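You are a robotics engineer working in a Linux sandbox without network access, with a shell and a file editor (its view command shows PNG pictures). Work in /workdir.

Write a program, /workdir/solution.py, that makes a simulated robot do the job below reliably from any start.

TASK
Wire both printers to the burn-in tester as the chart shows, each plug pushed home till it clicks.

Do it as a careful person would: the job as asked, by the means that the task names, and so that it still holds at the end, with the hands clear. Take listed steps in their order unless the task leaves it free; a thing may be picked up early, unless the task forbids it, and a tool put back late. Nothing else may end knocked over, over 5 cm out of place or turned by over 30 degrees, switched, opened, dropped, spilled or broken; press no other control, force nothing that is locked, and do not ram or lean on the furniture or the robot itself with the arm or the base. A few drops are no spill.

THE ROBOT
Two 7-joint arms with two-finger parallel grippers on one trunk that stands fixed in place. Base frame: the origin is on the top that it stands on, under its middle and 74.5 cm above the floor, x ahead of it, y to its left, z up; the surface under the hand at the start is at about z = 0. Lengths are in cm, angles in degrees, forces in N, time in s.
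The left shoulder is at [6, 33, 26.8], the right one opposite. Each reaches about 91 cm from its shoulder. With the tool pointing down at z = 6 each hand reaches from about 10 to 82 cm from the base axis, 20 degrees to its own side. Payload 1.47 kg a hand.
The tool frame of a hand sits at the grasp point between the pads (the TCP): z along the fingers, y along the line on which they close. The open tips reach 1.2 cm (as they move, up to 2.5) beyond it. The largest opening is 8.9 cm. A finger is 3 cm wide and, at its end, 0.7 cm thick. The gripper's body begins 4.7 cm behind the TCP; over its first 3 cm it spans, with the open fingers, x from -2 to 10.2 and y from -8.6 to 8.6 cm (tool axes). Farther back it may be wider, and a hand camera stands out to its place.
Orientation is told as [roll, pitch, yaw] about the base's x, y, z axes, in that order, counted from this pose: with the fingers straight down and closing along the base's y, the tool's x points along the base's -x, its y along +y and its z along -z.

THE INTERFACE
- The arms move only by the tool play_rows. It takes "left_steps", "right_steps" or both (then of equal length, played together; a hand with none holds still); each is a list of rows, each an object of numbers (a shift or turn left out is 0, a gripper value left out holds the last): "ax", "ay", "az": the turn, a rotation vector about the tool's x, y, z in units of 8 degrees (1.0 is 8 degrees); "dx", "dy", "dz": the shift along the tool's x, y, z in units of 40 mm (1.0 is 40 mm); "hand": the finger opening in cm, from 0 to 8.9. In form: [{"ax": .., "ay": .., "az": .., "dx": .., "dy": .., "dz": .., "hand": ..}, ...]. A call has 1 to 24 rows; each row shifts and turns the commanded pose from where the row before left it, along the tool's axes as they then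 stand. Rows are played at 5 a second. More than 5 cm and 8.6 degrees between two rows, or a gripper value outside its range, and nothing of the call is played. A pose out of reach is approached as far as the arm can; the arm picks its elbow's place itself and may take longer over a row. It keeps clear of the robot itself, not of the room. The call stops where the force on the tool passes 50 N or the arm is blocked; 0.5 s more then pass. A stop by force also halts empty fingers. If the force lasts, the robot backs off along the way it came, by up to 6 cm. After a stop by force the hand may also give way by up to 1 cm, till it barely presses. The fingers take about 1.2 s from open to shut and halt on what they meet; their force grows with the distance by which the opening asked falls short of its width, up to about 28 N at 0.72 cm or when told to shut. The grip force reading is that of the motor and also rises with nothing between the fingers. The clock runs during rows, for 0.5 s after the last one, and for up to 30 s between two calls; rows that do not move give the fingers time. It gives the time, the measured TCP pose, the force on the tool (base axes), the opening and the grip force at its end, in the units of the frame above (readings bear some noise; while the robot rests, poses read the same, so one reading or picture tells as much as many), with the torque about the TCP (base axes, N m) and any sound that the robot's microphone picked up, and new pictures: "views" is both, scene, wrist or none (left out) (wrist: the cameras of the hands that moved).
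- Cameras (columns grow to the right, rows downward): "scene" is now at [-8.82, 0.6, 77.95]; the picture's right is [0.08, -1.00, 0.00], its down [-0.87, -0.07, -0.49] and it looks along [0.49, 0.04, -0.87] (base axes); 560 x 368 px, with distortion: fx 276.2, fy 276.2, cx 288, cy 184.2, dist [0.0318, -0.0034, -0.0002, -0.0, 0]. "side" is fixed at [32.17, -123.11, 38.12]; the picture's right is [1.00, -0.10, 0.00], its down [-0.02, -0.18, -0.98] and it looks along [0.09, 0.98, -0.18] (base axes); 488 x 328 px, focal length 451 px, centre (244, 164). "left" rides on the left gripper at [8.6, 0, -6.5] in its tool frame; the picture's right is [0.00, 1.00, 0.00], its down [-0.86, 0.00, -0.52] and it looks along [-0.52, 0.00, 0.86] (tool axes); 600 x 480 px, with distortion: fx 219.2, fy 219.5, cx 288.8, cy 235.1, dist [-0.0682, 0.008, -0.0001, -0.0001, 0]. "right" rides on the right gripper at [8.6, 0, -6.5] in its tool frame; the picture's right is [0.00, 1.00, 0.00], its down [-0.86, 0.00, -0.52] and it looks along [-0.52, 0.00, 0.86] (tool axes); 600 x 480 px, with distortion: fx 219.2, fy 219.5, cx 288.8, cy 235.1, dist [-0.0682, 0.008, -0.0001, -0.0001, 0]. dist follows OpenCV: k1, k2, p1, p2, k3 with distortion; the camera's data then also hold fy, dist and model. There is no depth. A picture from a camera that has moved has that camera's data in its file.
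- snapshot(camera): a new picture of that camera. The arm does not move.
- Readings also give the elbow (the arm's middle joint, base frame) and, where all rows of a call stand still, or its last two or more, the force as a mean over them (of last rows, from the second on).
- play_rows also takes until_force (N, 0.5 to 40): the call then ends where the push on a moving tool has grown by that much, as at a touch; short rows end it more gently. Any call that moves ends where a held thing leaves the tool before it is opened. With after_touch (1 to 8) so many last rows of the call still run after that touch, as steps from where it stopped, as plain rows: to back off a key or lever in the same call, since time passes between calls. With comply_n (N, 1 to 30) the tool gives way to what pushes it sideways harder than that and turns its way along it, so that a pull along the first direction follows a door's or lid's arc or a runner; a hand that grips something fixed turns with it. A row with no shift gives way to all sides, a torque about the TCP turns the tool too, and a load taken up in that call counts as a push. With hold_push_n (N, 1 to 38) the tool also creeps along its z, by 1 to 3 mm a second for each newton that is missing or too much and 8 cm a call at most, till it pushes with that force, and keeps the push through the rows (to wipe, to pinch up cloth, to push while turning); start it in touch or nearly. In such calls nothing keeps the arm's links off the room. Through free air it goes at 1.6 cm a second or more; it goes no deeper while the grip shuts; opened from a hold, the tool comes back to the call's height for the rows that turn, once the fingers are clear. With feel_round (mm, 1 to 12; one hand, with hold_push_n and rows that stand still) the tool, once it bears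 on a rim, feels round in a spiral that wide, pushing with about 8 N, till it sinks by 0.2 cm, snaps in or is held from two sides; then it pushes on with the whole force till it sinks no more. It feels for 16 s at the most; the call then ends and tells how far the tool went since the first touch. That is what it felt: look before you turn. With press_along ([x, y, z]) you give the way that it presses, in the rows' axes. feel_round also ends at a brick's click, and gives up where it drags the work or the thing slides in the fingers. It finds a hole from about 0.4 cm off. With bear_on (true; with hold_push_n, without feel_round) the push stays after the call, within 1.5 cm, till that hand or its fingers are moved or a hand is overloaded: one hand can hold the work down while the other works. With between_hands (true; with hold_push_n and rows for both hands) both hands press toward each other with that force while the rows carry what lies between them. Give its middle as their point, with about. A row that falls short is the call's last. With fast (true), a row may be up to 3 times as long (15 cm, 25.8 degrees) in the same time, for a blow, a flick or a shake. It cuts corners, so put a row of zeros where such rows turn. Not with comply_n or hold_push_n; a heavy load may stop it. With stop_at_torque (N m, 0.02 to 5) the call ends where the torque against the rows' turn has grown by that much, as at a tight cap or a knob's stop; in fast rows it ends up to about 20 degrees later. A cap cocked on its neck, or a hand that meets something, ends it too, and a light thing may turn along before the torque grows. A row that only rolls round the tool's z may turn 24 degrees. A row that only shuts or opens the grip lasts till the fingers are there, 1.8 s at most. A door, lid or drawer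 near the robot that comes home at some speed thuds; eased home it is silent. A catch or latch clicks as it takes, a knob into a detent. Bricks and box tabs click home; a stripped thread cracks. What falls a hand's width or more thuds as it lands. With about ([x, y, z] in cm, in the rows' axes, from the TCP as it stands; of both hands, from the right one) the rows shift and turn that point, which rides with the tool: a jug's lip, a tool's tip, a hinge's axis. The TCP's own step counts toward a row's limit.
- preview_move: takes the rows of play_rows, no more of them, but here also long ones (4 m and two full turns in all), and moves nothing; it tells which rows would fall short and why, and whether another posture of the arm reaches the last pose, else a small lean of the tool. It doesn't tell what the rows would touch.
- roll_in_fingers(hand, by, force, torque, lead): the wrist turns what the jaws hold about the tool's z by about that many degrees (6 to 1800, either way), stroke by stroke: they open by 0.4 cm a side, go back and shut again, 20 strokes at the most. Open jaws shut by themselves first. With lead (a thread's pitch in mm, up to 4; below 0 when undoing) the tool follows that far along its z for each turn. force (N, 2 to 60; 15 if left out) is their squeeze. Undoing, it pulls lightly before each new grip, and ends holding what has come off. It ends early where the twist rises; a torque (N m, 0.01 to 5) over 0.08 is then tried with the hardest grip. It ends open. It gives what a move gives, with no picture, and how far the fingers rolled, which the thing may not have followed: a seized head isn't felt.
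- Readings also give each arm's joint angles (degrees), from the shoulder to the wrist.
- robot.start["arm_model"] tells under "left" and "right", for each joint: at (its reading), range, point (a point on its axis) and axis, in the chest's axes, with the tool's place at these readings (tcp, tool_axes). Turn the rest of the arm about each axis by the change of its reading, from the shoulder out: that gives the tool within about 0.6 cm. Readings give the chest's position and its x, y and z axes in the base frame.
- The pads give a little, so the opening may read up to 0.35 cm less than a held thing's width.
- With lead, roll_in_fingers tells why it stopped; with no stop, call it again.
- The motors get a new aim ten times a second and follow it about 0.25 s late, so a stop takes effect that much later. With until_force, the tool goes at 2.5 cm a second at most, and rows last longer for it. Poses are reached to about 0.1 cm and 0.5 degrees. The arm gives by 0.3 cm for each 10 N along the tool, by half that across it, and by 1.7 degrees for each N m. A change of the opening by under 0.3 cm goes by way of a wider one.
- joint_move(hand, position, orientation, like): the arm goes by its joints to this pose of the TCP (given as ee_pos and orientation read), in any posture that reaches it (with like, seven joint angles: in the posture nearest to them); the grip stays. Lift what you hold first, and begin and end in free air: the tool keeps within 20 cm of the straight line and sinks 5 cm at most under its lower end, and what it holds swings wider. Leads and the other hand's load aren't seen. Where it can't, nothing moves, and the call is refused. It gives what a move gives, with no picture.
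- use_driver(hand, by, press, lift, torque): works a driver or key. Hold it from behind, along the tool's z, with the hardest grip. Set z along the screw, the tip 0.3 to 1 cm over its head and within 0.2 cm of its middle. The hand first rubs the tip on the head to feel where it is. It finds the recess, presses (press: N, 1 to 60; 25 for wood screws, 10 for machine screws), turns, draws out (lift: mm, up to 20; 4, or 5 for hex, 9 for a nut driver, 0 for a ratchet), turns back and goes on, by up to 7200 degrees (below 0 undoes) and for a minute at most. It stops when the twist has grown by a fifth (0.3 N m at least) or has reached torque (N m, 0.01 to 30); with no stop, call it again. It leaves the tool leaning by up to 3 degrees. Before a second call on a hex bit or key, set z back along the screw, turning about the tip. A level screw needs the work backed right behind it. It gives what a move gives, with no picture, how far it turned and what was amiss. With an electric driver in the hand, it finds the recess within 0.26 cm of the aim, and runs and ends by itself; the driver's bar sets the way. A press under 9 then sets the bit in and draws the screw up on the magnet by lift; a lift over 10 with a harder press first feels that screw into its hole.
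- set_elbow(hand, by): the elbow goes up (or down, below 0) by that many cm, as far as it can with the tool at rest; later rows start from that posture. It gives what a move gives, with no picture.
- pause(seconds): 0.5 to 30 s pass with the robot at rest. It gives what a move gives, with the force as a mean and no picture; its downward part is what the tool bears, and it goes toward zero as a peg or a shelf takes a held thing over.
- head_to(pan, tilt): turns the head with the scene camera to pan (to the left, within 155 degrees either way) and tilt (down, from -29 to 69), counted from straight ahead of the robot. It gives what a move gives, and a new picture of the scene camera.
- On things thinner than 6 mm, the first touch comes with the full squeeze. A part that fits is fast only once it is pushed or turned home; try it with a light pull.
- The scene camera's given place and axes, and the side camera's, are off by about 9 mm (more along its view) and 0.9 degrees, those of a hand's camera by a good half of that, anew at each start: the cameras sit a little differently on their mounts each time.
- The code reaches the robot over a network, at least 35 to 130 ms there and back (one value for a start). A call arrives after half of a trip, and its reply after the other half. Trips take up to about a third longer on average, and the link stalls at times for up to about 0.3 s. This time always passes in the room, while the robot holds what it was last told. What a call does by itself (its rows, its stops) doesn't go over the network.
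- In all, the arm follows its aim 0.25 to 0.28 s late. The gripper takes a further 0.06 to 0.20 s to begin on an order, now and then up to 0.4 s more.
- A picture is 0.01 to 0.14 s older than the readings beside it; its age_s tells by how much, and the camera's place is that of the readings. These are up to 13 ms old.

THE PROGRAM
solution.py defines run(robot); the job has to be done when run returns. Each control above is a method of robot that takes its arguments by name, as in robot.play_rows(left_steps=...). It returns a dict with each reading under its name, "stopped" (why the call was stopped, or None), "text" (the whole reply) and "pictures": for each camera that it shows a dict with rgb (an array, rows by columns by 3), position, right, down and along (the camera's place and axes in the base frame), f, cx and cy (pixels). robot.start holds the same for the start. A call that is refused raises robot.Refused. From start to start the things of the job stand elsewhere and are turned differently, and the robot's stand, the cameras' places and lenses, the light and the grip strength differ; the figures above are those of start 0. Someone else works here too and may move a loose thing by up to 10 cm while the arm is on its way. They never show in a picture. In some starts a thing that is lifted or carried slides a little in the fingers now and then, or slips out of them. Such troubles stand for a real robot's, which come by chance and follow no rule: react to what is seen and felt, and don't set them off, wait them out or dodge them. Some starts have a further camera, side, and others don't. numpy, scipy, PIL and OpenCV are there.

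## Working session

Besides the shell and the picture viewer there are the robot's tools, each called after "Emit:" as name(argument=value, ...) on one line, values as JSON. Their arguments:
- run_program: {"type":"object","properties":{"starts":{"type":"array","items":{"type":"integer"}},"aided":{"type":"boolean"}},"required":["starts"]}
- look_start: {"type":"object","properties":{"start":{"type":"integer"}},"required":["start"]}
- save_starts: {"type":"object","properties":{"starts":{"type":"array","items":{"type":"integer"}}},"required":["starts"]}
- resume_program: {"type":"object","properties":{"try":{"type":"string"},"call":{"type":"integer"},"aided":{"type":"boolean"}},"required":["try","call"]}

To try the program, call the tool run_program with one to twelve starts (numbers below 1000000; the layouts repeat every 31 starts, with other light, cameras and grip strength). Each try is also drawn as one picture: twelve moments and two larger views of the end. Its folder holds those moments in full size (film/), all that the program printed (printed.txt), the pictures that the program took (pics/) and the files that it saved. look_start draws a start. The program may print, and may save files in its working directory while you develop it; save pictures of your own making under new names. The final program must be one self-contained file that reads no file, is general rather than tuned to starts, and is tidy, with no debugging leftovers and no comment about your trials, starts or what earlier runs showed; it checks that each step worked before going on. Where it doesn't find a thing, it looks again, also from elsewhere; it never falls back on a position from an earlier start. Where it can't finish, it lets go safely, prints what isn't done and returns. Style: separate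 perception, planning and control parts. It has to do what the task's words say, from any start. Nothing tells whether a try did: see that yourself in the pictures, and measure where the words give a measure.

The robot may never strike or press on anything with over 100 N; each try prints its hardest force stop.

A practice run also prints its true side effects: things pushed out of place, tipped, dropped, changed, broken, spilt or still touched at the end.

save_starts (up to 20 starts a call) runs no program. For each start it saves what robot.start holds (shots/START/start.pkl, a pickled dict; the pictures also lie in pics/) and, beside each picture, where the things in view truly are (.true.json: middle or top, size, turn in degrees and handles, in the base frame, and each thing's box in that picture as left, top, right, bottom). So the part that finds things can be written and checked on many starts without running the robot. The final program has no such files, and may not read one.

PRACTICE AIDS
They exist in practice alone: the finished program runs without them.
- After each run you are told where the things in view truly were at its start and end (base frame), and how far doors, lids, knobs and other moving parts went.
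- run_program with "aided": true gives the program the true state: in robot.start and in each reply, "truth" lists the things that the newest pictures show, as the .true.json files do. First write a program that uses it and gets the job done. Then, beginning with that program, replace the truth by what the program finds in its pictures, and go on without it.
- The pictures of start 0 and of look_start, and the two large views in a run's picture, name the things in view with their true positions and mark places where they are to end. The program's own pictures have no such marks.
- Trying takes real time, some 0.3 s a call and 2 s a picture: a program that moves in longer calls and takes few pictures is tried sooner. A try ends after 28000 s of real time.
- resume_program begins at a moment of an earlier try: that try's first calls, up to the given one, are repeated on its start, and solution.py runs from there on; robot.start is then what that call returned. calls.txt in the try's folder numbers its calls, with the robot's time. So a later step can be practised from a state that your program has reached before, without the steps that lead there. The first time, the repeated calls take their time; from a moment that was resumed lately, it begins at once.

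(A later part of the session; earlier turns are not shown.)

```bash
cd /workdir; cat src/d_plan.py
```

```text
# ----------------------------------------------------------------------------
# Planning: how to take hold of a plug
# ----------------------------------------------------------------------------

LEANS = (10.0, 5.0)          # of the tool, away from the pin: keeps its body off the devices
FETCH_LEAN = -12.0           # takes the wrist out, to fetch a plug that lies near the arm's foot
TIP_HEIGHT = 0.12            # of the fingers' lowest corner over a held plug's underside
SHOULDER_MARGIN = 0.35       # of the fingers behind the front of a held plug's body
CABLE_OPENING = 1.8          # of the fingers as they come down round a cable
BEND_RADIUS = 2.2            # a cable that is bent more tightly may keep a kink
CARRY_HEIGHT = 6.8           # of a carried plug: clear of the leads that hang in sockets


def hold_on(pose, lean=LEANS[0]):
    """Where the tool stands when it holds a plug that has this pose."""
    corners = np.array([[side * FINGER_WIDTH / 2, 0, -FINGER_REACH] for side in (-1, 1)]) @ turn(pitch=-lean).T
    place = [BODY_LENGTH / 2 - SHOULDER_MARGIN - corners[:, 0].max(), 0,
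             TIP_HEIGHT - BODY_HEIGHT / 2 - corners[:, 2].min()]
    return pose.times(Pose(np.array(place), tool_axes(pitch=-lean)))


def levelled(pose):
    """A plug's pose without its roll, and without more pitch than its height allows."""
    lift = pose.place[2] - BODY_HEIGHT / 2
    if lift < 0.12:
        return Pose(np.r_[pose.place[:2], BODY_HEIGHT / 2], turn(yaw=heading(pose.ahead)))
    steepest = min(np.degrees((lift + 0.1) / (BODY_LENGTH / 2)), 25)
    pitch = np.clip(-np.degrees(np.arcsin(pose.ahead[2])), -steepest, steepest)
    return Pose(pose.place, turn(pitch=pitch, yaw=heading(pose.ahead)))


@lru_cache(maxsize=64)
def hand_outline(opening):
    """Corners of the fingers, the links, the body and the camera, in the tool's frame."""
    half, edge = opening / 2, FINGER_WIDTH / 2
    sections = [(edge, half + PAD_THICKNESS, FINGER_REACH), (edge, half + 2.0, -1.0),
                (edge, 5.8, -4.5), (edge, 6.5, -7.5), (3.0, 2.5, -7.7)]
    return np.array([(i * x, j * y, z) for x, y, z in sections for i in (-1, 1) for j in np.linspace(-1, 1, 7)]
                    + [(10.5, j * 2.5, -4.7) for j in (-1, 1)])


def clear_of_devices(tool, opening, front):
    depth, side, height = front.to_local(tool.to_base(hand_outline(opening))).T
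    return not np.any((depth > -0.25) & (np.abs(side) < ROW_HALF_WIDTH + PLATE_RIM) & (height < DEVICE_HEIGHT + 0.5))


def at_height(pose, height):
    return pose.shifted((height - pose.place[2]) * UP)


def raised(tool, height):
    return tool.shifted(-height * tool.axes[:, 2])


@dataclass
class Grasp:
    """The open fingers come down at `slide` along a plug's axis and slide from there to
    the plug.  Shut, they draw it to `leave`, where nothing lies over it, and rise."""
    plug: Pose
    opening: float
    twist: float             # of the tool against the plug, which the fingers turn into line
    slide: float
    leave: float
    lean: float = LEANS[0]
    cost: float = 0.0

    def tool(self, along=0.0):
        tool = hold_on(Pose(self.plug.place, turn(yaw=self.twist) @ self.plug.axes), self.lean)
        lowest = tool.to_base(hand_outline(self.opening))[:, 2].min()
        return tool.shifted(max(TIP_HEIGHT - lowest, 0) * UP + along * unit(self.plug.ahead * [1, 1, 0]))

    def fits(self, front):
        return all(clear_of_devices(self.tool(along), self.opening, front) for along in (0, self.slide, self.leave))

    def held(self, tool):
        """The plug's pose in the tool's frame, once the fingers have shut with the tool there."""
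        along, _, down = tool.to_local(self.plug.place)
        return Pose(np.array([along, 0.0, down]), tool_axes(pitch=-self.lean).T)


def covered_area(points):
    """The area of the ground plan that some points of the grid take up."""
    return len(np.unique(np.rint(points[:, :2] / CELL), axis=0)) * CELL ** 2


def in_way_of_fingers(tool, opening, points, margin=0.2):
    """Which points lie under a finger, and which between the fingers, as they come down."""
    x, y, z = tool.to_local(points).T
    thickness = np.where(z > FINGER_REACH - 1.3, PAD_THICKNESS, 2 * PAD_THICKNESS)
    passed = (np.abs(x) < FINGER_WIDTH / 2 + margin) & (z < FINGER_REACH + 0.45)
    between = passed & (np.abs(y) < opening / 2 - margin)
    return passed & ~between & (np.abs(y) < opening / 2 + thickness + margin), between


def grasp_cost(grasp, cables, bodies):
    """How much the cables and the other plugs' bodies hinder a grasp.  A plug that is drawn
    forward must not be threaded under a cable: that would hook the two leads together."""
    hanging = cables[:, 2] > 1.0
    along, across, height = grasp.plug.to_local(cables).T
    beside = np.abs(across) > 0.45
    above = cables[:, 2] > grasp.plug.place[2] + 0.7
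    landing, halfway, tool = (grasp.tool(part * grasp.slide) for part in (1, 0.5, 0))
    under, between = in_way_of_fingers(landing, grasp.opening, cables)
    swept, pinched = in_way_of_fingers(tool, grasp.opening, cables)
    cost = (1.5 * covered_area(cables[hanging & under | above & between])
            + 0.35 * covered_area(cables[~hanging & (under | pinched & beside)])
            + 0.12 * covered_area(cables[swept & ~under]))
    if grasp.leave > 0:
        threaded = (along > 0) & (along < grasp.leave + BODY_LENGTH) & (np.abs(across) < 1.0) & (height > -0.2)
        cost += 1.5 * (covered_area(cables[threaded]) > 0.25)
    for pose in (landing, halfway, tool):
        cost += 1.5 * covered_area(bodies[np.logical_or(*in_way_of_fingers(pose, grasp.opening, bodies))])
    return cost


def way_out(plug, cables):
    """How far a plug must go backward to come out from under the cables that cross it."""
    x, y, z = plug.pose.to_local(cables).T
    tip = BODY_LENGTH / 2 + PIN_LENGTH[plug.kind]
    over = (np.abs(y) < 2.0) & (x > -BODY_LENGTH / 2) & (x < tip + 0.5) & (z > 0.4)
    return tip + 1.2 - np.percentile(x[over], 20) if covered_area(cables[over]) > 0.25 else 0.0


def bodies_beside(plug, plugs):
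    return np.concatenate([np.zeros((0, 3))] + [other.points() for other in plugs if other is not plug])


def plan_grasps(plug, plugs, cables, front, lean=LEANS[0]):
    """The best grasp of a plug for each twist of the tool, the cheapest first."""
    def near(points):
        return points[np.linalg.norm(points - plug.pose.place, axis=1) < 10]

    cables = near(cables)
    bodies = near(bodies_beside(plug, plugs))
    pose, backing, grasps = levelled(plug.pose), way_out(plug, cables), []
    for twist in (0, -13, 13, -26, 26):
        options = []
        for play, slide in itertools.product((1.2, 0.7, 2.0), (0, -1, 1, -2, 2, -3, 3, -4, 4, -5.5, 5.5)):
            opening = BODY_WIDTH[plug.kind] + play + 4 * abs(np.sin(np.radians(twist)))
            grasp = Grasp(pose, opening, twist, slide, slide if slide > 0 else min(slide, -backing), lean)
            if grasp.fits(front):
                grasp.cost = (grasp_cost(grasp, cables, bodies)
                              + 0.1 * abs(slide) + 0.025 * abs(twist) + 0.1 * abs(play - 1.2))
                options.append(grasp)
        grasps += sorted(options, key=lambda grasp: grasp.cost)[:1]
    return sorted(grasps, key=lambda grasp: grasp.cost)


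def carry_route(start, home, kind, front):
    """Poses of a held plug on its way from `start` to a stand above the front of its socket."""
    route = []
    tip = front.to_local(start.to_base([BODY_LENGTH / 2 + PIN_LENGTH[kind], 0, 0]))
    if tip[0] > -0.6:
        start = start.shifted(-(tip[0] + 1.0) * front.ahead)
        route.append(start)
    lifted = at_height(start, CARRY_HEIGHT)
    route.append(lifted)
    depth = front.to_local(lifted.place)[0]
    if depth > -7 and abs(heading(lifted.ahead @ front.axes)) > 15:
        route.append(lifted.shifted(-(7 + depth) * front.ahead))
    stand = home.shifted(-(PIN_LENGTH[kind] + 1.8) * home.ahead)
    return route + [at_height(stand, CARRY_HEIGHT)]


def held_along(route, held):
    """Where the tool stands as the plug that it holds goes along a route."""
    return [pose.times(held.inverse()) for pose in route]


def setting_down(start, spot):
    """Poses of a held plug on its way from `start` to a spot on the table."""
    return [at_height(start, CARRY_HEIGHT), at_height(spot, CARRY_HEIGHT), spot.shifted(0.1 * UP)]


# ----------------------------------------------------------------------------
# Planning: how the leads run, and where a plug lies free
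# ----------------------------------------------------------------------------

def lead_course(a, b):
    """Roughly how a lead runs from one plug to the other when they have these poses."""
    t, pull = np.linspace(0, 1, 30)[:, None], np.arange(1.0, 30.0)[:, None, None]
    tails = [pose.to_base([-BODY_LENGTH / 2 - BOOT_LENGTH, 0, 0]) for pose in (a, b)]
    courses = ((1 - t) ** 3 * tails[0] + 3 * t * (1 - t) ** 2 * (tails[0] - pull * a.ahead)
               + t ** 3 * tails[1] + 3 * t ** 2 * (1 - t) * (tails[1] - pull * b.ahead))
    lengths = np.linalg.norm(np.diff(courses, axis=1), axis=2).sum(axis=1)
    course = courses[np.argmin(np.abs(lengths - CABLE_LENGTH - 0.5))]
    return np.r_[[a.place], course - 2.0 * np.sin(np.pi * t) ** 2 * UP, [b.place]]


def crosses(one, other):
    """Whether two lines of points cross, seen from above."""
    def parts(line, points):
        way, offset = np.diff(line[:, :2], axis=0)[:, None], points[None, :, :2] - line[:-1, None, :2]
        side = way[..., 0] * offset[..., 1] > way[..., 1] * offset[..., 0]
        return side[:, :-1] != side[:, 1:]

    return bool(np.any(parts(one, other) & parts(other, one).T))


def lies_free(plug, bench):
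    """Whether the half of its cable that is next to a plug is seen to cross no other lead."""
    course = bench.lead_of(plug).course_from(plug)
    others = [lead.cable for lead in bench.all_leads if plug not in lead.ends and lead.cable is not None]
    return course is not None and not any(crosses(line, course[:len(course) // 2]) for line in others)


def hooks(line, course, place, home):
    """Whether a lead that runs under another's line would wind round it as its plug goes from a place to its home."""
    return crosses(line, course) and crosses(line, np.array([place, home.to_base([-4, 0, 0])]))


def folding(course):
    """Above 0 where a lead is folded so tightly that a kink may stay."""
    ways = np.diff(course[1:-1, :2], axis=0)
    arcs = np.cumsum(np.linalg.norm(ways, axis=1))
    headings = np.unwrap(np.arctan2(ways[:, 1], ways[:, 0]))
    curvature = np.abs(np.interp(arcs + 4.0, arcs, headings) - headings).max() / 4.0
    return max(curvature * BEND_RADIUS - 1, 0)


def cable_needed(place, way, end):
    """The length of cable that leaves a place in one direction, turns gently and runs to an end."""
    angle = np.arccos(np.clip(unit(way) @ unit(end - place), -1, 1))
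    return distance(place, end) + BEND_RADIUS * (angle - np.sin(angle))


def burial(place, points):
    """How badly things at these points, the higher the worse, would crowd a plug: 0 to 1."""
    apart = np.linalg.norm(points[:, :2] - place[:2], axis=1)
    return float(np.max(np.clip((points[:, 2] - 0.8) / 2, 0.15, 1) * np.exp(-(apart / 3.0) ** 2), initial=0.0))


def foreign_points(plug, bench):
    """Points of the other leads' cables, and of all other plugs."""
    cables, own = bench.cables, bench.lead_of(plug).cable
    if own is not None:
        cables = cables[cdist(cables[:, :2], own[:, :2]).min(axis=1) > 0.65]
    return cables, bodies_beside(plug, bench.plugs)


def free_spot(plug, bench, near, home, front, coming=()):
    """A pose on the table, not far from a place, from which a plug is easily taken to its socket.
    `coming` lists the courses of leads that are yet to be hung."""
    cables, bodies = foreign_points(plug, bench)
    crowd = np.concatenate([cables, bodies + 3 * UP, *coming])
    mate = bench.lead_of(plug).mate(plug)

    def cost(spot):
        effort = min(strain(hand, hold_on(spot), hold_on(home)) for hand in SHOULDERS)
        on_cable = np.any((np.abs(spot.to_local(cables)[:, :2]) < [2.6, 1.8]).all(axis=1))
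        total = burial(spot.place, crowd) + 0.5 * on_cable + 0.015 * distance(spot.place, near) + 0.15 * effort
        if mate:
            course = lead_course(spot, mate.pose)
            total += (max(distance(spot.place, mate.tail) - 0.7 * CABLE_LENGTH, 0) + folding(course)
                      + 0.6 * sum(hooks(line, course, spot.place, home) for line in coming))
        return total

    return min((Pose(front.to_base([depth, front.to_local(near)[1] + side, BODY_HEIGHT / 2]), front.axes)
                for depth in np.arange(-17.0, -6.0) for side in np.arange(-12.0, 13.0)), key=cost)


@dataclass
class Drag:
    """The fingers pinch a cable at `tool` and draw it, with its plug, to `goal`."""
    tool: Pose
    goal: Pose
    cost: float


def plan_drags(plug, bench, front):
    """Ways to draw a plug out into the open by its cable, the most promising first."""
    lead = bench.lead_of(plug)
    course, mate = lead.course_from(plug), lead.mate(plug)
    if course is None:
        return []
    cables, bodies = foreign_points(plug, bench)
    solid, crowd = np.r_[cables, bodies], np.r_[cables, bodies + 3 * UP]
    arcs = np.r_[0, np.cumsum(np.linalg.norm(np.diff(course, axis=0), axis=1))]
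    drags = []
    for i in range(3, min(np.searchsorted(arcs, 18.0), len(course) - 3), 2):
        heights = bench.cables[np.linalg.norm(bench.cables[:, :2] - course[i, :2], axis=1) < 0.5, 2]
        if not len(heights):
            continue
        onward = unit(course[i + 2] - course[i - 2])
        yaw = (heading(onward) + 115) % 180 - 115
        tips = max(np.percentile(heights, 30) - 0.6, TIP_HEIGHT)
        tool = Pose(np.r_[course[i, :2], tips + FINGER_REACH], tool_axes(yaw=yaw))
        if not clear_of_devices(tool, CABLE_OPENING, front):
            continue
        hindered = covered_area(solid[np.logical_or(*in_way_of_fingers(tool, CABLE_OPENING, solid, 0.35))])
        hindered += 0.5 * np.ptp(heights) * (np.ptp(heights) > 1.0)
        for way, length in itertools.product((0, -40, 40, -80, 80), (4.0, 7.0, 10.0)):
            goal = tool.shifted(-length * turn(yaw=way) @ front.ahead + 0.5 * UP)
            edge = at_height(goal, tips).place + FINGER_WIDTH / 2 * onward
            needed = cable_needed(edge, onward, mate.tail) if mate and mate.socket else 0.0
            lack = max(needed + arcs[i] + FINGER_WIDTH - CABLE_LENGTH, 0)
            if lack > 5.0 or not clear_of_devices(goal, CABLE_OPENING, front):
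                continue
            back = (plug.pose.place - goal.place) * [1, 1, 0]
            trailing = min(distance(course[i], plug.pose.place) + 0.5, np.linalg.norm(back))
            end = goal.place + trailing * unit(back)
            caught = max(burial(tool.place + part * (goal.place - tool.place), crowd) for part in (0.3, 0.6, 1.0))
            cost = (2 * hindered + 2 * burial(end, crowd) + caught + 0.2 * max(front.to_local(end)[0] + 9, 0)
                    + 0.5 * max(3 - distance(end[:2], plug.pose.place[:2]), 0)
                    + 0.004 * abs(heading(back)) + 0.02 * arcs[i] + 0.01 * length + 0.5 * lack)
            if mate and mate.socket:
                cost += 2 * folding(lead_course(Pose(end, turn(yaw=heading(back))), mate.pose))
            drags.append(Drag(tool, goal, cost))
    return sorted(drags, key=lambda drag: drag.cost)


# ----------------------------------------------------------------------------
# Planning: what suits an arm
# ----------------------------------------------------------------------------

def wrist_of(hand, tool):
    """For an arm with its elbow up: the wrist's distance from the shoulder, its bearing
    (inward counts up), and how far the last joint stands from the gap between its stops."""
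    offset = tool.to_base([0, 0, -WRIST_LENGTH])[:2] - SHOULDERS[hand]
    slack = INWARD[hand] * (heading(offset) - heading(tool.left) + 90)
    return float(np.linalg.norm(offset)), INWARD[hand] * heading(offset), (slack + 90) % 360 - 90


def in_range(hand, tool):
    """Whether the arm is neither too short nor too folded for a pose, and the hand is off the robot."""
    parts = tool.to_base([[0, 0, 0], [0, 0, -WRIST_LENGTH]])[:, :2]
    off_robot = tool.place[0] > 13 and cdist(parts, list(SHOULDERS.values())).min() > 16
    return off_robot and 18.5 < wrist_of(hand, tool)[0] < 70.5


def cramp(hand, tool):
    """Above 0 where a pose makes the elbow swing outward and down."""
    radius, _, slack = wrist_of(hand, tool)
    return max(30 - radius, 0) / 5 + max(30 - slack, 0) / 25


def stretch(hand, tool):
    """Above 0 where the arm is so straight that it gives way sideways as it pushes."""
    return max(wrist_of(hand, tool)[0] - 56, 0) / 6


def strain(hand, pick, place):
    """How ill it suits an arm to take a thing at one pose and to push or leave it at another."""
    return cramp(hand, pick) + cramp(hand, place) + stretch(hand, pick) / 2 + stretch(hand, place)


def clear_of_wall(hand, tool, wall):
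    """Whether the hand, the wrist and the swung-out elbow stay off the wall on the left."""
    radius, _, slack = wrist_of(hand, tool)
    elbow = SHOULDERS[hand][1] + np.interp(radius, [10, 20, 35, 50], [28, 17, 10, 0]) + 0.17 * max(35 - slack, 0)
    return max(elbow, tool.to_base([0, 0, -WRIST_LENGTH])[1], tool.place[1] + 3) + 8 < wall


def viewpoints(hand, tool):
    """Tool poses that give the camera about the same view, the best for this arm first."""
    options = []
    for yaw, ahead, side in itertools.product((0, 10, 20, 30, 40), (0, 3, 6), range(-15, 19, 3)):
        camera = tool.to_base(CAMERA_PLACE)
        swing = Pose(camera + [ahead, side, 0], turn(yaw=-INWARD[hand] * yaw))
        pose = swing.times(tool.shifted(-camera))
        if stretch(hand, pose) < 1.3 and in_range(hand, pose):
            options.append((cramp(hand, pose) ** 2 + yaw / 60 + (ahead + abs(side)) / 6, pose))
    return [pose for _, pose in sorted(options, key=lambda option: option[0])]


# ----------------------------------------------------------------------------
# Planning: which plug goes where, and which goes first
# ----------------------------------------------------------------------------

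def assign_sockets(bench, wiring, homes):
    """{plug: socket}: seated plugs stay, and the others keep their order from left to right."""
    def cost(targets):
        return sum(1e6 * (plug.socket not in (None, socket)) + distance(plug.pose.place, homes[socket].place) ** 2
                   for plug, socket in targets.items())

    targets = {}
    for kind, leads in bench.leads.items():
        ends = leads[0].ends + leads[1].ends
        options = [{plug: (name, kind) for plug, name in zip(ends, first + second) if plug}
                   for one, other in itertools.permutations(wiring.items())
                   for first in (one, one[::-1]) for second in (other, other[::-1])]
        targets.update(min(options, key=cost))
    return targets


def outlook(bench, targets, homes):
    """For each plug still to be moved, the least trouble that lies ahead if it goes first:
    plugs that come to lie under hanging leads, and leads that get hooked round each other."""
    todo = [plug for plug, socket in targets.items() if plug.socket != socket]
    leads = [tuple(lead.ends) for lead in bench.all_leads if None not in lead.ends]

    @lru_cache(maxsize=None)
    def course(ends, moved):
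        return lead_course(*[homes[targets[end]] if end in moved else end.pose for end in ends])

    @lru_cache(maxsize=None)
    def trouble(plug, own, own_moved, ends, moved):
        """What one lead does to the move of a plug: (burial, hooking)."""
        line = course(ends, moved)
        if plug in ends:
            return burial(plug.pose.place, line[:12] if plug is ends[1] else line[-12:]), 0.0
        hanging = moved or any(end.socket for end in ends)
        hooked = own and hanging and hooks(line, course(own, own_moved), plug.pose.place, homes[targets[plug]])
        return burial(plug.pose.place, line), 0.6 * bool(hooked)

    def troubles(plug, moved):
        own = next((ends for ends in leads if plug in ends), ())
        return np.sum([(0.0, 0.0)] + [trouble(plug, own, moved.intersection(own), ends, moved.intersection(ends))
                                      for ends in leads], axis=0)

    @lru_cache(maxsize=None)
    def rest(moved):
        return min((troubles(plug, moved).sum() + rest(moved | {plug}) for plug in todo if plug not in moved),
                   default=0.0)

    return {plug: troubles(plug, frozenset())[1] + rest(frozenset([plug])) for plug in todo}


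@dataclass
class Step:
    plug: Plug
    socket: tuple
    grasps: list
    cost: float
    aside: Pose = None       # where the plug goes for now, if not into its socket

    @property
    def hindrance(self):
        return self.grasps[0].cost if self.grasps else np.inf


def plan_steps(bench, targets, homes, front, failures):
    """The moves that could come next, the most promising first."""
    taken = {plug.socket for plug in bench.plugs}
    steps = []
    for plug, ahead in outlook(bench, targets, homes).items():
        step = Step(plug, targets[plug], plan_grasps(plug, bench.plugs, bench.cables, front), ahead)
        is_first = all(other.socket is None for other in bench.plugs if other.kind == plug.kind)
        step.cost += 0.4 * np.tanh(step.hindrance) + 0.6 * failures[step.socket]
        step.cost += 0.0 if bench.sure[plug.kind] or is_first else 5.0
        if step.socket not in taken and (plug.socket is None or bench.sure[plug.kind]):
            steps.append(step)
    return sorted(steps, key=lambda step: step.cost)



def plan_asides(steps, bench, targets, homes, front):
    """Moves that take plugs out of the way which the first step would bury under its lead."""
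    first, asides = steps[0], []
    mate = bench.lead_of(first.plug).mate(first.plug)
    if mate is None:
        return asides
    course = lead_course(homes[first.socket], mate.pose)
    for step in steps[1:]:
        plug = step.plug
        easy = plug is not mate and plug.socket is None and step.hindrance < 0.6 and lies_free(plug, bench)
        if easy and burial(plug.pose.place, course) > 0.6:
            coming = [lead_course(*[homes[targets[end]] for end in lead.ends])
                      for lead in bench.all_leads if None not in lead.ends and plug not in lead.ends]
            spot = free_spot(plug, bench, plug.pose.place, homes[step.socket], front, [course] + coming)
            asides.append(replace(step, aside=spot))
    return asides
```

```bash
cd /workdir; cat src/c_leads.py; cat t14.py; cat dbg.py; cat res.py; cat dev_tail.py
```

```text
# ----------------------------------------------------------------------------
# Perception: plugs and cables
# ----------------------------------------------------------------------------

CELL = 0.2
GRID_X, GRID_Y = np.arange(-40, 13, CELL), np.arange(-56, 56, CELL)
GRID_Z = np.arange(0.2, 7.0, 0.3)
EDGE_RADIUS = 0.12
FLAT, ALONG = (0, 1, 5), (0,)    # the freedoms of a plug on the table, and in a socket


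@dataclass(eq=False)
class Plug:
    """A plug; its pose sits in the middle of its body, with x toward the pin."""
    kind: str
    pose: Pose
    socket: tuple = None     # (name, kind) once it is home in one
    gap: float = 0.0         # by how much it stands out of that socket

    @property
    def tail(self):
        return self.pose.to_base([-BODY_LENGTH / 2 - BOOT_LENGTH, 0, 0])

    def points(self):
        """Points all over the body and the pin."""
        half = BODY_WIDTH[self.kind] / 2
        body = itertools.product(np.linspace(-1.4, 1.4, 11), np.linspace(-half, half, 5), (-0.6, 0, 0.6))
        pin = itertools.product(1.4 + np.linspace(0, PIN_LENGTH[self.kind], 5), np.array([-0.6, 0, 0.6]) * half, [0])
        return self.pose.to_base(list(body) + list(pin))


@dataclass
class Lead:
    ends: list               # its two plugs; None for one that is not found
    cable: np.ndarray        # its course from the first to the second, if traced

    def course_from(self, plug):
        return self.cable if plug is self.ends[0] or self.cable is None else self.cable[::-1]

    def mate(self, plug):
        return self.ends[1] if plug is self.ends[0] else self.ends[0]


def outline_distance(pixels, corners):
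    """Distance of pixels from the convex outline of some corners; below 0 inside."""
    hull = corners[cv2.convexHull(corners.astype(np.float32), returnPoints=False)[:, 0]]
    edges = np.roll(hull, -1, axis=0) - hull
    normals = np.stack([edges[:, 1], -edges[:, 0]], axis=1) / (np.linalg.norm(edges, axis=1)[:, None] + 1e-9)
    return (pixels @ normals.T - (hull * normals).sum(axis=1)).max(axis=1)


def plug_distance(view, pixels, kind, pose):
    """Distance of pixels from the outline of a plug's coloured parts; below 0 inside."""
    half = np.array([BODY_LENGTH, BODY_WIDTH[kind], BODY_HEIGHT]) / 2 - EDGE_RADIUS
    body = view.project(pose.to_base(half * list(itertools.product((-1, 1), repeat=3))))
    ring = np.array([[0, np.cos(a), np.sin(a)] for a in np.arange(8) * np.pi / 4])
    boot = np.r_[0.36 * ring - [BODY_LENGTH / 2, 0, 0], 0.29 * ring - [BODY_LENGTH / 2 + BOOT_LENGTH, 0, 0]]
    rounding = EDGE_RADIUS * view.focal[0] / view.pose.to_local(pose.place)[2]
    return np.minimum(outline_distance(pixels, body) - rounding,
                      outline_distance(pixels, view.project(pose.to_base(boot))))


def plug_window(view, kind, pose, margin):
    """Usable pixels near a plug's outline, and how much of its colour each shows."""
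    corners = view.project(pose.to_base(list(itertools.product((-2.6, 1.6), (-0.9, 0.9), (-0.8, 0.8)))))
    if corners.min() < -100:
        return np.zeros((0, 2)), np.zeros(0)
    margin *= view.focal[0] / view.pose.to_local(pose.place)[2]
    low = np.maximum(corners.min(axis=0) - margin, 0).astype(int)
    high = np.minimum(corners.max(axis=0) + margin, view.clear.shape[::-1]).astype(int)
    u, v = (grid.ravel() for grid in np.meshgrid(np.arange(low[0], high[0]), np.arange(low[1], high[1])))
    pixels = np.stack([u, v], axis=1).astype(float)
    other = view.colour[DATA if kind == POWER else POWER]
    usable = (view.clear[v, u] > 0) & (other[v, u] < 0.3) & (plug_distance(view, pixels, kind, pose) < margin)
    return pixels[usable], view.colour[kind][v[usable], u[usable]]


def fit_plug(views, kind, pose, free=range(6), margin=0.6):
    """The pose that best explains a plug's outline in several views, and for each view
    that sees it the share of that outline which is not in the plug's colour.
    `free` lists which of the three shifts and three turns may change."""
    windows = [(view, *plug_window(view, kind, pose, margin)) for view in views]
    windows = [window for window in windows if len(window[1]) > 100]
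    if not windows:
        return pose, []
    ways = np.eye(6)[list(free)]

    def cost(change, blur):
        moved = pose.nudged(change @ ways)
        misfits = [(np.clip(0.5 - plug_distance(view, pixels, kind, moved) / blur, 0, 1) - seen)
                   for view, pixels, seen in windows]
        lying = [3 * (moved.place[2] - BODY_HEIGHT / 2), 8 * moved.axes[2, 0], 20 * moved.axes[2, 1]]
        return np.concatenate(misfits + [lying])

    def slopes(change, blur):
        return np.stack([(cost(change + step, blur) - cost(change - step, blur)) / 0.02
                         for step in 0.01 * np.eye(len(ways))], axis=1)

    change = np.zeros(len(ways))
    for blur in (5.0, 2.0):
        change = least_squares(cost, change, slopes, args=(blur,), x_scale=ways @ [1, 1, 1, .5, .5, .5], max_nfev=12).x
    pose = pose.nudged(change @ ways)
    insides = [seen[plug_distance(view, pixels, kind, pose) < -0.7] for view, pixels, seen in windows]
    return pose, [float(np.mean(inside < 0.5)) for inside in insides if len(inside) > 20]


def among_devices(places):
    """Which places, in the frame of the tester's front, lie in the row of devices."""
    return (places[..., 0] > -0.1) & (np.abs(places[..., 1]) < ROW_HALF_WIDTH)


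def behind_printer(view, places, front):
    """Which places, in the frame of the tester's front, a printer's flank hides from a view."""
    eye = front.to_local(view.pose.place)
    rays = places - eye
    part = (np.sign(places[:, 1]) * ROW_HALF_WIDTH - eye[1]) / (rays[:, 1] + 1e-6)
    depth, _, height = (eye + part[:, None] * rays).T
    return (part > 0) & (part < 1) & (depth > -0.3) & (height < DEVICE_HEIGHT + 0.3)


def carve(views, front):
    """For each kind of lead, the cells of the grid that every view shows as coloured,
    and those among them on whose colour the views agree."""
    cells = np.stack(np.meshgrid(GRID_X, GRID_Y, GRID_Z, indexing="ij"), axis=-1).astype(np.float32)
    places = cells.reshape(-1, 3)
    points = front.to_base(places).astype(np.float32)
    alive = np.flatnonzero(~among_devices(places))
    sights, yellow = np.zeros(len(points), np.int8), np.zeros(len(points), np.float32)
    for view in views:
        u, v = np.rint(view.project(points[alive])).astype(int).T
        seen = (u >= 0) & (v >= 0) & (u < view.clear.shape[1]) & (v < view.clear.shape[0])
        seen[seen] = (view.clear[v[seen], u[seen]] > 0) & ~behind_printer(view, places[alive[seen]], front)
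        power, data = (view.colour[kind][v[seen], u[seen]] for kind in KINDS)
        sights[alive[seen]] += 1
        yellow[alive[seen]] += np.sign(data - power)
        alive = np.delete(alive, np.flatnonzero(seen)[power + data < 0.22])
    alive = alive[sights[alive] >= 2]
    solids = {kind: np.zeros(cells.shape[:3], bool) for kind in KINDS}
    solids[POWER].flat[alive[yellow[alive] <= 0]] = True
    solids[DATA].flat[alive[yellow[alive] >= 0]] = True
    return solids, {kind: solids[kind] & (np.abs(yellow) >= 2).reshape(cells.shape[:3]) for kind in KINDS}


def grid_points(solid, front):
    i, j, k = np.nonzero(solid)
    return front.to_base(np.stack([GRID_X[i], GRID_Y[j], GRID_Z[k]], axis=1))


def plug_guesses(solid, front):
    """Rough poses of plugs, best first: a thick body with a boot at one end only."""
    thick = ndimage.binary_opening(solid, np.ones((3, 3, 3)))
    body, anything = thick.any(axis=2).astype(np.float32), solid.any(axis=2).astype(np.float32)
    x, y = np.meshgrid(*[np.arange(-16, 17) * CELL] * 2, indexing="ij")
    yaws, scores = np.arange(0, 360, 7.5), []
    for yaw in np.radians(yaws):
        along, across = x * np.cos(yaw) + y * np.sin(yaw), np.abs(y * np.cos(yaw) - x * np.sin(yaw))

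        def mean_of(image, zone):
            return cv2.filter2D(image, -1, (zone / zone.sum()).astype(np.float32), borderType=cv2.BORDER_CONSTANT)

        scores.append(mean_of(body, (np.abs(along) < 1.3) & (across < 0.62))
                      - 0.5 * mean_of(body, (np.abs(along) < 2.6) & (across > 0.9) & (across < 1.3))
                      + 0.3 * mean_of(anything, (along < -1.7) & (along > -3.0) & (across < 0.25))
                      - 0.3 * mean_of(anything, (along > 1.8) & (along < 2.8) & (across < 0.6)))
    best, best_yaw = np.max(scores, axis=0), yaws[np.argmax(scores, axis=0)]
    guesses = []
    for i, j in sorted(zip(*np.nonzero((best == ndimage.maximum_filter(best, 7)) & (best > 0.6))),
                       key=lambda cell: -best[cell]):
        heights = GRID_Z[thick[i, j]] if thick[i, j].any() else [0.0]
        place = [GRID_X[i], GRID_Y[j], max(np.min(heights) + 0.3, BODY_HEIGHT / 2)]
        guesses.append(front.times(Pose(np.array(place), turn(yaw=best_yaw[i, j]))))
    return guesses


def find_plugs(views, solid, front, kind, seated):
    """The loose plugs of one kind, beside those that are seated in sockets."""
    def is_new(pose):
        return (all(distance(pose.place, plug.pose.place) > 1.2 and not overlaps(pose, plug.pose) for plug in plugs)
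                and not hidden_by_plugs(views, pose.place[None], plugs)[0])

    plugs = list(seated)
    for guess in plug_guesses(solid, front)[:10]:
        if len(plugs) == 4:
            break
        if all(distance(guess.place, plug.pose.place) > 1.2 for plug in plugs):
            places = front.to_local(Plug(kind, guess).points())
            open_views = [view for view in views if not behind_printer(view, places, front).any()]
            pose, bare = fit_plug(open_views, kind, guess)
            if max(bare, default=1.0) < 0.2 and is_new(pose) and not among_devices(front.to_local(pose.place)):
                plugs.append(Plug(kind, pose))
    return plugs[len(seated):]


def overlaps(pose, other):
    return bool((np.abs(other.to_local(pose.place)) < [3.0, 1.0, 1.2]).all())


def trace_cables(own, other, front, plugs):
    """{(a, b): (cost, path)}: the smoothest way along the colour from plug a to plug b."""
    steps = np.array([(3, 0), (3, 1), (2, 2), (1, 3), (0, 3), (-1, 3), (-2, 2), (-3, 1)])
    steps = np.r_[steps, -steps]
    toll = np.where(own, 0.0, np.where(other, 0.7, 5.0))
    for plug in plugs:
        cells = grid_cells(plug.points(), front)
        toll[tuple(cells.T)] = 3.0
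    cells = np.argwhere(ndimage.binary_dilation(own, iterations=8))
    number = np.full(own.shape, -1)
    number[tuple(cells.T)] = np.arange(len(cells))
    sources, targets, costs = [], [], []
    for k, step in enumerate(steps):
        ends = np.clip(cells + step, 0, np.array(own.shape) - 1)
        valid = number[tuple(ends.T)] >= 0
        cost = CELL * np.hypot(*step) * (0.1 + (toll[tuple(ends.T)] + toll[tuple(((cells + ends) // 2).T)]) / 2)
        for bend in (-1, 0, 1):
            sources.append(np.flatnonzero(valid) * 16 + (k + bend) % 16)
            targets.append(number[tuple(ends[valid].T)] * 16 + k)
            costs.append(cost[valid] + 0.25 * abs(bend))
    graph = sparse.csr_matrix((np.concatenate(costs), (np.concatenate(sources), np.concatenate(targets))),
                              shape=(16 * len(cells),) * 2)

    def nodes(plug, way):
        near = np.flatnonzero(np.linalg.norm(cells - grid_cells(plug.tail, front), axis=1) < 2.1)
        aligned = np.flatnonzero(steps @ (way * plug.pose.ahead @ front.axes)[:2] > 2.5)
        return (near[:, None] * 16 + aligned).ravel()

    found = {}
    for a, plug in enumerate(plugs[:-1]):
        if not len(nodes(plug, -1)):
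            continue
        total, before, _ = dijkstra(graph, indices=nodes(plug, -1), min_only=True, return_predecessors=True)
        for b in range(a + 1, len(plugs)):
            ends = nodes(plugs[b], 1)
            if len(ends) and np.isfinite(total[ends].min()):
                chain = [ends[np.argmin(total[ends])]]
                while before[chain[-1]] >= 0:
                    chain.append(before[chain[-1]])
                i, j = cells[np.array(chain[::-1]) // 16].T
                path = front.to_base(np.stack([GRID_X[i], GRID_Y[j], np.full(len(i), CABLE_RADIUS)], axis=1))
                length = np.linalg.norm(np.diff(path, axis=0), axis=1).sum()
                found[a, b] = (total[chain[0]] + 1.5 * max(abs(length - CABLE_LENGTH) - 1.5, 0), path)
    return found


def grid_cells(points, front):
    cells = np.rint((front.to_local(points)[..., :2] - [GRID_X[0], GRID_Y[0]]) / CELL).astype(int)
    return np.clip(cells, 0, [len(GRID_X) - 1, len(GRID_Y) - 1])


def shift_since(known, ends):
    """How far the ends of two leads would have moved since they were known; seated ones count more."""
    before = known[0].ends + known[1].ends
    orders = [first + second for one, other in itertools.permutations(ends)
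              for first in (one, one[::-1]) for second in (other, other[::-1])]
    return min(sum((3.0 if old.socket else 0.5) * min(distance(old.pose.place, new.pose.place), 12.0)
                   for old, new in zip(before, order) if old and new) for order in orders)


def join_plugs(plugs, traces, known):
    """Pair up to four plugs into two leads, and tell whether that pairing is beyond doubt."""
    def ends_of(pairing):
        return [[plugs[i] if i < len(plugs) else None for i in pair] for pair in pairing]

    def cost(pairing):
        traced = sum(min(traces[pair][0], 40.0) if pair in traces else 40.0 for pair in pairing)
        return traced + (shift_since(known, ends_of(pairing)) if known else 0.0)

    best, second, _ = sorted([((0, 1), (2, 3)), ((0, 2), (1, 3)), ((0, 3), (1, 2))], key=cost)
    leads = [Lead(ends, traces[pair][1] if pair in traces else None) for pair, ends in zip(best, ends_of(best))]
    return leads, bool(cost(second) - cost(best) > 4.0)


@dataclass
class Bench:
    """What lies and hangs in front of the devices."""
    plugs: list
    leads: dict              # the two leads of each kind
    sure: dict               # for each kind, whether its plugs are paired beyond doubt
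    cables: np.ndarray       # points of all cables

    @property
    def complete(self):
        return len(self.plugs) == 8 and all(self.sure.values())

    @property
    def all_leads(self):
        return self.leads[POWER] + self.leads[DATA]

    def lead_of(self, plug):
        return next(lead for lead in self.leads[plug.kind] if plug in lead.ends)


def seated_plugs(views, homes):
    """The plugs in the sockets where they clicked, unless the views show them gone.
    One that has come loose stays in the list, without its socket."""
    plugs = []
    for (name, kind), home in homes.items():
        pose, bare = fit_plug(views, kind, home, ALONG)
        if not bare or np.median(bare) < 0.35:
            gap = -home.to_local(pose.place)[0]
            plugs.append(Plug(kind, home, (name, kind), gap) if gap < 0.24 else Plug(kind, pose))
    return plugs


def model_bench(views, front, homes, known):
    """`homes` tells where plugs should be seated, `known` how the leads were last seen."""
    solids, agreed = carve(views, front)
    seated = seated_plugs(views, homes)
    plugs, cables, leads, sure = [], [], {}, {}
    for kind, other in (KINDS, KINDS[::-1]):
        ends = [plug for plug in seated if plug.kind == kind]
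        ends += find_plugs(views, solids[kind], front, kind, ends)
        traces = trace_cables(solids[kind].any(axis=2), solids[other].any(axis=2), front, ends)
        leads[kind], sure[kind] = join_plugs(ends, traces, known.get(kind))
        points = grid_points(agreed[kind], front)
        cables.append(points[~hidden_by_plugs(views, points, ends)])
        plugs += ends
    return Bench(plugs, leads, sure, np.concatenate(cables))


def still_coloured(views, points):
    """Which points none of the views shows bare."""
    kept = np.ones(len(points), bool)
    for view in views if len(points) else []:
        colour = cv2.dilate(view.colour[POWER] + view.colour[DATA], np.ones((5, 5), np.uint8))
        kept &= view.sample(np.where(view.clear > 0, colour, np.float32(1)), points[None], outside=1.0)[0] > 0.22
    return kept


def hidden_by_plugs(views, points, plugs):
    """Which carved points owe their colour to a plug in all views that show them."""
    hidden = np.zeros(len(points), bool)
    for plug in plugs:
        near = np.flatnonzero(np.linalg.norm(points - plug.pose.place, axis=1) < 5)
        on_plug = np.zeros(len(near), int)
        off_plug = np.zeros(len(near), int)
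        for view in views:
            pixels = view.project(points[near])
            seen = view.sample(view.clear, points[None, near])[0] > 0 if len(near) else np.zeros(0, bool)
            if seen.any():
                covered = plug_distance(view, pixels, plug.kind, plug.pose) < 2.0
                on_plug += seen & covered
                off_plug += seen & ~covered
        hidden[near[(on_plug > 0) & (off_plug <= 1)]] = True
    return hidden


from dbg import *
import sys
# before / after of each drag, rectified
ims=[]
for a in sys.argv[1:]:
    r,n=a.split(':'); n=int(n)
    for m in (n,n+1):
        D=load_survey(f'runs/{r}/survey{m:02d}.pkl'); T=top(D,z=1.0,sc=7)
        st=np.array(T,float); st[st.sum(-1)==0]=np.nan
        k=min(2,len(T)-1); im=T[k].copy()
        for j in (1,3,0,4):
            if j<len(T): e=im.sum(-1)==0; im[e]=T[j][e]
        im=np.ascontiguousarray(im[10:240,60:620]); cv2.putText(im,f'{r[-3:]}:{m}',(5,225),0,.6,(255,255,255),2); ims.append(im)
mont(ims,2,'v/a.png')
from sol import *
import json,glob
from mont import mont
np.set_printoptions(precision=2,suppress=True,linewidth=200)
HELD=hold_on(Pose(np.zeros(3),np.eye(3))).inverse()
def truth_plugs(s):
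    th={}
    for f in glob.glob(f'shots/{s%31}/pics/*.true.json'):
        for t in json.load(open(f))['things']:
            if 'plug' in t['name']: th[tuple(t['centre'])]=t
    return list(th.values())
def draw(b,front,sc=10):
    im=np.full((44*sc,96*sc,3),40,np.uint8)
    def px(p):
        l=front.to_local(p); return np.stack([(48-l[...,1])*sc,(7-l[...,0])*sc],-1).astype(np.int32)
    c=b.cables[np.argsort(b.cables[:,2])]
    for p,z in zip(px(c),c[:,2]):
        cv2.circle(im,tuple(map(int,p)),1,tuple(map(int,cv2.applyColorMap(np.uint8([[min(255,40+z*45)]]),cv2.COLORMAP_JET)[0,0,::-1])),-1)
    for k,ls in b.leads.items():
        for l in ls:
            if l.cable is not None: cv2.polylines(im,[px(l.cable)],False,(255,60,60) if k==POWER else (255,230,0),1)
    for p in b.plugs:
        col=(255,60,60) if p.kind==POWER else (255,230,0)
        w=BODY_WIDTH[p.kind]/2
        cv2.polylines(im,[px(p.pose.to_base([[-1.4,-w,0],[1.4,-w,0],[2.4,0,0],[1.4,w,0],[-1.4,w,0]]))],True,col,2 if p.socket else 1)
    return im
import pickle
def mkview(d):
    v=View(d['p']); v.pose=Pose(*d['pose']); v.clear=np.unpackbits(d['clear']).reshape(v.light.shape); return v
def load_survey(f):
    D=pickle.load(open(f,'rb')); D['views']=[mkview(d) for d in D['views']]; D['front']=Pose(*D['front']); D['homes']={k:Pose(*v) for k,v in D['homes'].items()}; return D
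def load_pic(png,mount=np.zeros(6)):
    from PIL import Image
    j=json.load(open(png[:-4]+'.json')); j['rgb']=np.array(Image.open(png).convert('RGB')); return View(j,mount)
def overlay(v,kind,poses,half=45,sc=4):
    c=v.project(poses[0].place).astype(int); c=np.clip(c,half,[600-half,480-half])
    im=cv2.resize(v.rgb[c[1]-half:c[1]+half,c[0]-half:c[0]+half].astype(np.uint8),None,fx=sc,fy=sc,interpolation=cv2.INTER_CUBIC)
    u,w=np.meshgrid(*[(np.arange(2*half*sc)+.5)/sc-.5-half]*2)
    px=np.stack([u.ravel()+c[0],w.ravel()+c[1]],1)
    for p,col in zip(poses,[(0,255,0),(0,255,255),(255,0,255)]):
        im[(np.abs(plug_distance(v,px,kind,p))<.55/sc).reshape(u.shape)]=col
    return im
def bench_of(f):
    D=load_survey(f); return D,model_bench(D['views'],D['front'],{k:D['homes'][k] for k in D['clicked']},{k:[Lead([e and Plug(k,Pose(e[0],np.eye(3)),e[1]) for e in l],None) for l in v] for k,v in D.get('known',{}).items()})
def top(D,z=2.0,sc=10,which=None):
    "views rectified onto a plane"
    x,y=np.meshgrid(7-np.arange(44*sc)/sc,48-np.arange(96*sc)/sc,indexing='ij')
    P=D['front'].to_base(np.stack([x,y,np.full_like(x,z)],-1))
    return [v.sample(v.rgb,P).astype(np.uint8) for v in D['views']]
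"""res.py run survey [rounds]: build solution.py that resumes with the state of that survey; prints the call to resume from."""
import sys,pickle,re,os,numpy as np
os.system('sh mk.sh')
from sol import *
r,n=sys.argv[1],int(sys.argv[2]); D=pickle.load(open(f'runs/{r}/survey{n:02d}.pkl','rb'))
def mount(d):
    m=View(d['p']).given.inverse().times(Pose(*d['pose'])); return np.r_[m.place,Rotation.from_matrix(m.axes).as_rotvec()]
L=open(f'runs/{r}/log.txt').read()
if 'left' not in D:
    D['right']=mount(D['views'][0]); ms=[mount(e['view']) for e in pickle.load(open(f'runs/{r}/held.pkl','rb'))]
    D['left']=max(ms,key=lambda m:np.abs(m-D['right']).max()); D['wall']=float(re.search(r'wall ([\d.]+)',L)[1])
del D['views']
def plain(x):
    if isinstance(x,np.ndarray): return x.tolist()
    if isinstance(x,dict): return {k:plain(v) for k,v in x.items()}
    if isinstance(x,(list,tuple)): return type(x)(plain(v) for v in x)
    return x
s=open('solution.py').read().replace('RESUME=None','RESUME=%r\nMOST_ROUNDS=%s'%(plain(D),sys.argv[3] if len(sys.argv)>3 else 36))
open('solution.py','w').write(s)
t=float(re.search(r't(\d+) survey %d '%n,L)[1])
print([l for l in open(f'runs/{r}/calls.txt').read().splitlines() if abs(float(l.split()[1])-t)<1 and 'snap' in l])


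# ---- development only ----
import pickle, time, functools
np.set_printoptions(precision=2, suppress=True, linewidth=200)
LOG=[]
def _pics(views): return [dict(p={k:v for k,v in w.picture.items()},clear=np.packbits(w.clear>0),pose=(w.pose.place,w.pose.axes)) for w in views]
def _wrap(cls,name,after,before=None):
    static=isinstance(cls.__dict__[name],staticmethod)
    f=getattr(cls,name)
    def g(self,*a,**k):
        if before: before(self,*a)
        try: r=f(*a,**k) if static else f(self,*a,**k)
        except Trouble as t:
            after(self,t,*a); raise
        after(self,r,*a); return r
    setattr(cls,name,g)
def _t(job): return 't%.0f'%job.right.readings['time']
def _stop(arm): return (arm.readings.get("stopped") or "").split('; the commanded')[0].replace('stopped in ','').replace('the force on the tool changed by as much as was asked','force').replace('\n',' ')[:110]
def _st(arm): return '%s %s F%s w%.2f %s %s'%(arm.hand[0],arm.pose.place,arm.reading('contact_force').round(),arm.width,_stop(arm),arm.heard)
_init=Job.__init__
def init(self,robot):
    global JOB; JOB=self; _init(self,robot)
Job.__init__=init
def _prep(job,r): print(_t(job),'prepare',job.front.place if job.front else None,job.wiring,'wall',job.wall,'left' if job.left.mount is not None else 'NO LEFT')
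_cal=calibrate
def calibrate(pictures,start):
    c=_cal(pictures,start); print('cal',{k:len(v) for k,v in pictures.items()},c and c.pairs.mean(axis=(0,1))); return c
_mb=model_bench
N=[0]
def model_bench(views,front,homes,known):
    b=_mb(views,front,homes,known); N[0]+=1
    pickle.dump(dict(views=_pics(views),front=(front.place,front.axes),homes={k:(v.place,v.axes) for k,v in JOB.homes.items()},clicked=list(homes),known={k:[[e and (e.pose.place,e.socket) for e in l.ends] for l in v] for k,v in known.items()},wiring=JOB.wiring,wall=JOB.wall,left=JOB.left.mount,right=JOB.right.mount),open('survey%02d.pkl'%N[0],'wb'))
    n=sum(p.socket is not None for p in b.plugs)
    print(_t(JOB),'survey',N[0],len(views),'views',len(b.plugs),'plugs',n,'seated of',len(homes),'' if b.complete and n==len(homes) else 'DOUBT %s'%list(b.sure.values()))
    return b
def _arm(job,r,step,b): print(' step',*step.socket,job.front.to_local(step.plug.pose.place),'yaw %.0f'%heading(step.plug.pose.ahead),'cost %.2f grasp %.2f'%(step.cost,step.grasps[0].cost), r if isinstance(r,Trouble) else '%s strain %.1f lean %d %s'%(r[0].hand,strain(r[0].hand,r[1].tool(),hold_on(job.homes[step.socket])),r[1].lean,('ASIDE %s'%job.front.to_local(r[2].place) if step.aside else 'FETCH') if r[2] else ''))
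def _close(job,g,arm,step,*a):
    if isinstance(g,Trouble): return
    p=g.plug; print('  close d',step.plug.pose.to_local(p.place),'z %.2f pitch %.0f'%(p.place[2],np.degrees(p.ahead[2])),'open %.1f twist %d slide %.1f leave %.1f cost %.2f'%(g.opening,g.twist,g.slide,g.leave,g.cost))
def _held(job,arm,*a):
    if arm.width<1.9 and HELD_PICS:
        LOG.append(dict(view=_pics([arm.look()])[0],tool=(arm.pose.place,arm.pose.axes),width=arm.width,n=N[0])); pickle.dump(LOG,open('held.pkl','wb'))
HELD_PICS=True
def _pick(j,r,arm,*a):
    arm.heard=''; print('  pick',_st(arm),r if isinstance(r,Trouble) else r.place-a[1].held(a[1].tool()).place); _held(j,arm)
_wrap(Job,'prepare',_prep); _wrap(Job,'choose_grasp',_arm); _wrap(Job,'look_closely',_close); _wrap(Job,'pick',_pick)
_wrap(Job,'push_home',lambda j,r,arm,kind,goal: print('  push',_st(arm),'off',arm.pose.place-goal.place,r or ''),_held)
_wrap(Job,'draw_out',lambda j,r,step,b: print('  DRAG',*step.socket,j.front.to_local(step.plug.pose.place),'hind %.2f'%step.hindrance,r,j.working.hand))
_wrap(Job,'press_again',lambda j,r,p,b: print('  REPRESS',*p.socket,'%.2f'%p.gap,r))
P0=[0]
_wrap(Job,'seat',lambda j,r,arm: print('  seat',arm.pose.place-P0[0],_stop(arm)),lambda j,arm: P0.__setitem__(0,arm.pose.place))
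_wrap(Job,'put_down',lambda j,r,arm,*a: print('  PUT',_st(arm)))
_play=Arm.play
W=[99,99]
def play(self,rows,**k):
    p=self.pose.place; r=_play(self,rows,**k); s=self.readings.get('stopped') or ''
    if k.get('hold_push_n')==22: pass
    elif 'hold_push_n' in k: print('  FEEL' if 'feel_round' in k else '  PRESS','from',p,_st(self))
    elif s and 'as much as was asked' not in s: print('  STOP',_st(self))
    if k.get('until_force')==6 and s and self.width>1.9: print('  HOOKED',_st(self))
    h=str(self.readings.get('heard') or '')
    if h and h!='snap' and 'snap' not in h: print('  HEARD',h,self.pose.place)
    e=self.reading('elbow'); W[0]=min(W[0],e[2])
    if self.hand=='left': W[1]=min(W[1],JOB.wall-e[1])
    return r
Arm.play=play
_un=Arm.untwist
def untwist(self,pose):
    a=self.reading('joint angles'); _un(self,pose); print('  untwist',self.hand,a.astype(int),self.reading('joint angles').astype(int),_stop(self))
Arm.untwist=untwist
_reach=Arm.reaches
def reaches(self,*poses):
    rows = rows_through(self.pose, poses, stride=400.0, swing=400.0)
    t=self.robot.preview_move(**{f"{self.hand}_steps": rows})["text"]; ok="every row is in reach" in t
    if not ok: print('  unreach',self.hand[0],*['(%.0f %.0f %.0f r%.0f a%.0f)'%(*p.place,*wrist_of(self.hand,p)[::2]) for p in poses],t.split('\n')[0][:230])
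    return ok
Arm.reaches=reaches
_go=Arm.go
def go(self,*poses,**k):
    try: _go(self,*poses,**k)
    except Trouble:
        if not self.readings['stopped']: print('  SHORT',self.pose.place,poses[-1].place,self.reading('joint angles').astype(int),self.readings['text'].split('\n')[0][:200])
        raise
Arm.go=go
RESUME=None
def _mount(d):
    m=View(d['p']).given.inverse().times(Pose(*d['pose'])); return np.r_[m.place,Rotation.from_matrix(m.axes).as_rotvec()]
if RESUME:
    def prepare(job):
        D=RESUME; job.front=Pose(*map(np.array,D['front'])); job.homes={k:Pose(*map(np.array,v)) for k,v in D['homes'].items()}; job.wiring=D['wiring']; job.wall=D['wall']
        job.clicked=set(D['clicked']); job.known={k:[Lead([e and Plug(k,Pose(np.array(e[0]),np.eye(3)),e[1]) for e in l],None) for l in v] for k,v in D['known'].items()}
        job.right.mount=np.array(D['right']); job.left.mount=np.array(D['left']); job.working=job.right
    Job.prepare=prepare
    mat_left_edge=lambda v:0
    _V=View
    def init(self,robot):
        global JOB; JOB=self
        robot.start.setdefault('pictures',{})['scene']=robot.snapshot(camera='scene')['pictures']['scene']; 
        r=robot.pause(seconds=.5); r['pictures']=robot.start['pictures']; robot.start.update(r); _init(self,robot)
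    Job.__init__=init
import builtins
_out=open('log.txt','w')
def print(*a): builtins.print(*a,file=_out,flush=True)
_run=run
def run(robot):
    try: _run(robot)
    finally:
        L=open('log.txt').read().splitlines()
        builtins.print('surveys',N[0],*['%s %d'%(k,sum(k in l for l in L)) for k in ('looking','FEEL',' PRESS','REPRESS','DRAG','STOP','DOUBT','HOOKED','HEARD','SHORT','unreach','FETCH','ASIDE') if any(k in l for l in L)],'elbow z %.0f wall %.0f'%tuple(W),[l[:150] for l in L if l.startswith(('Both','Not fin'))])
```

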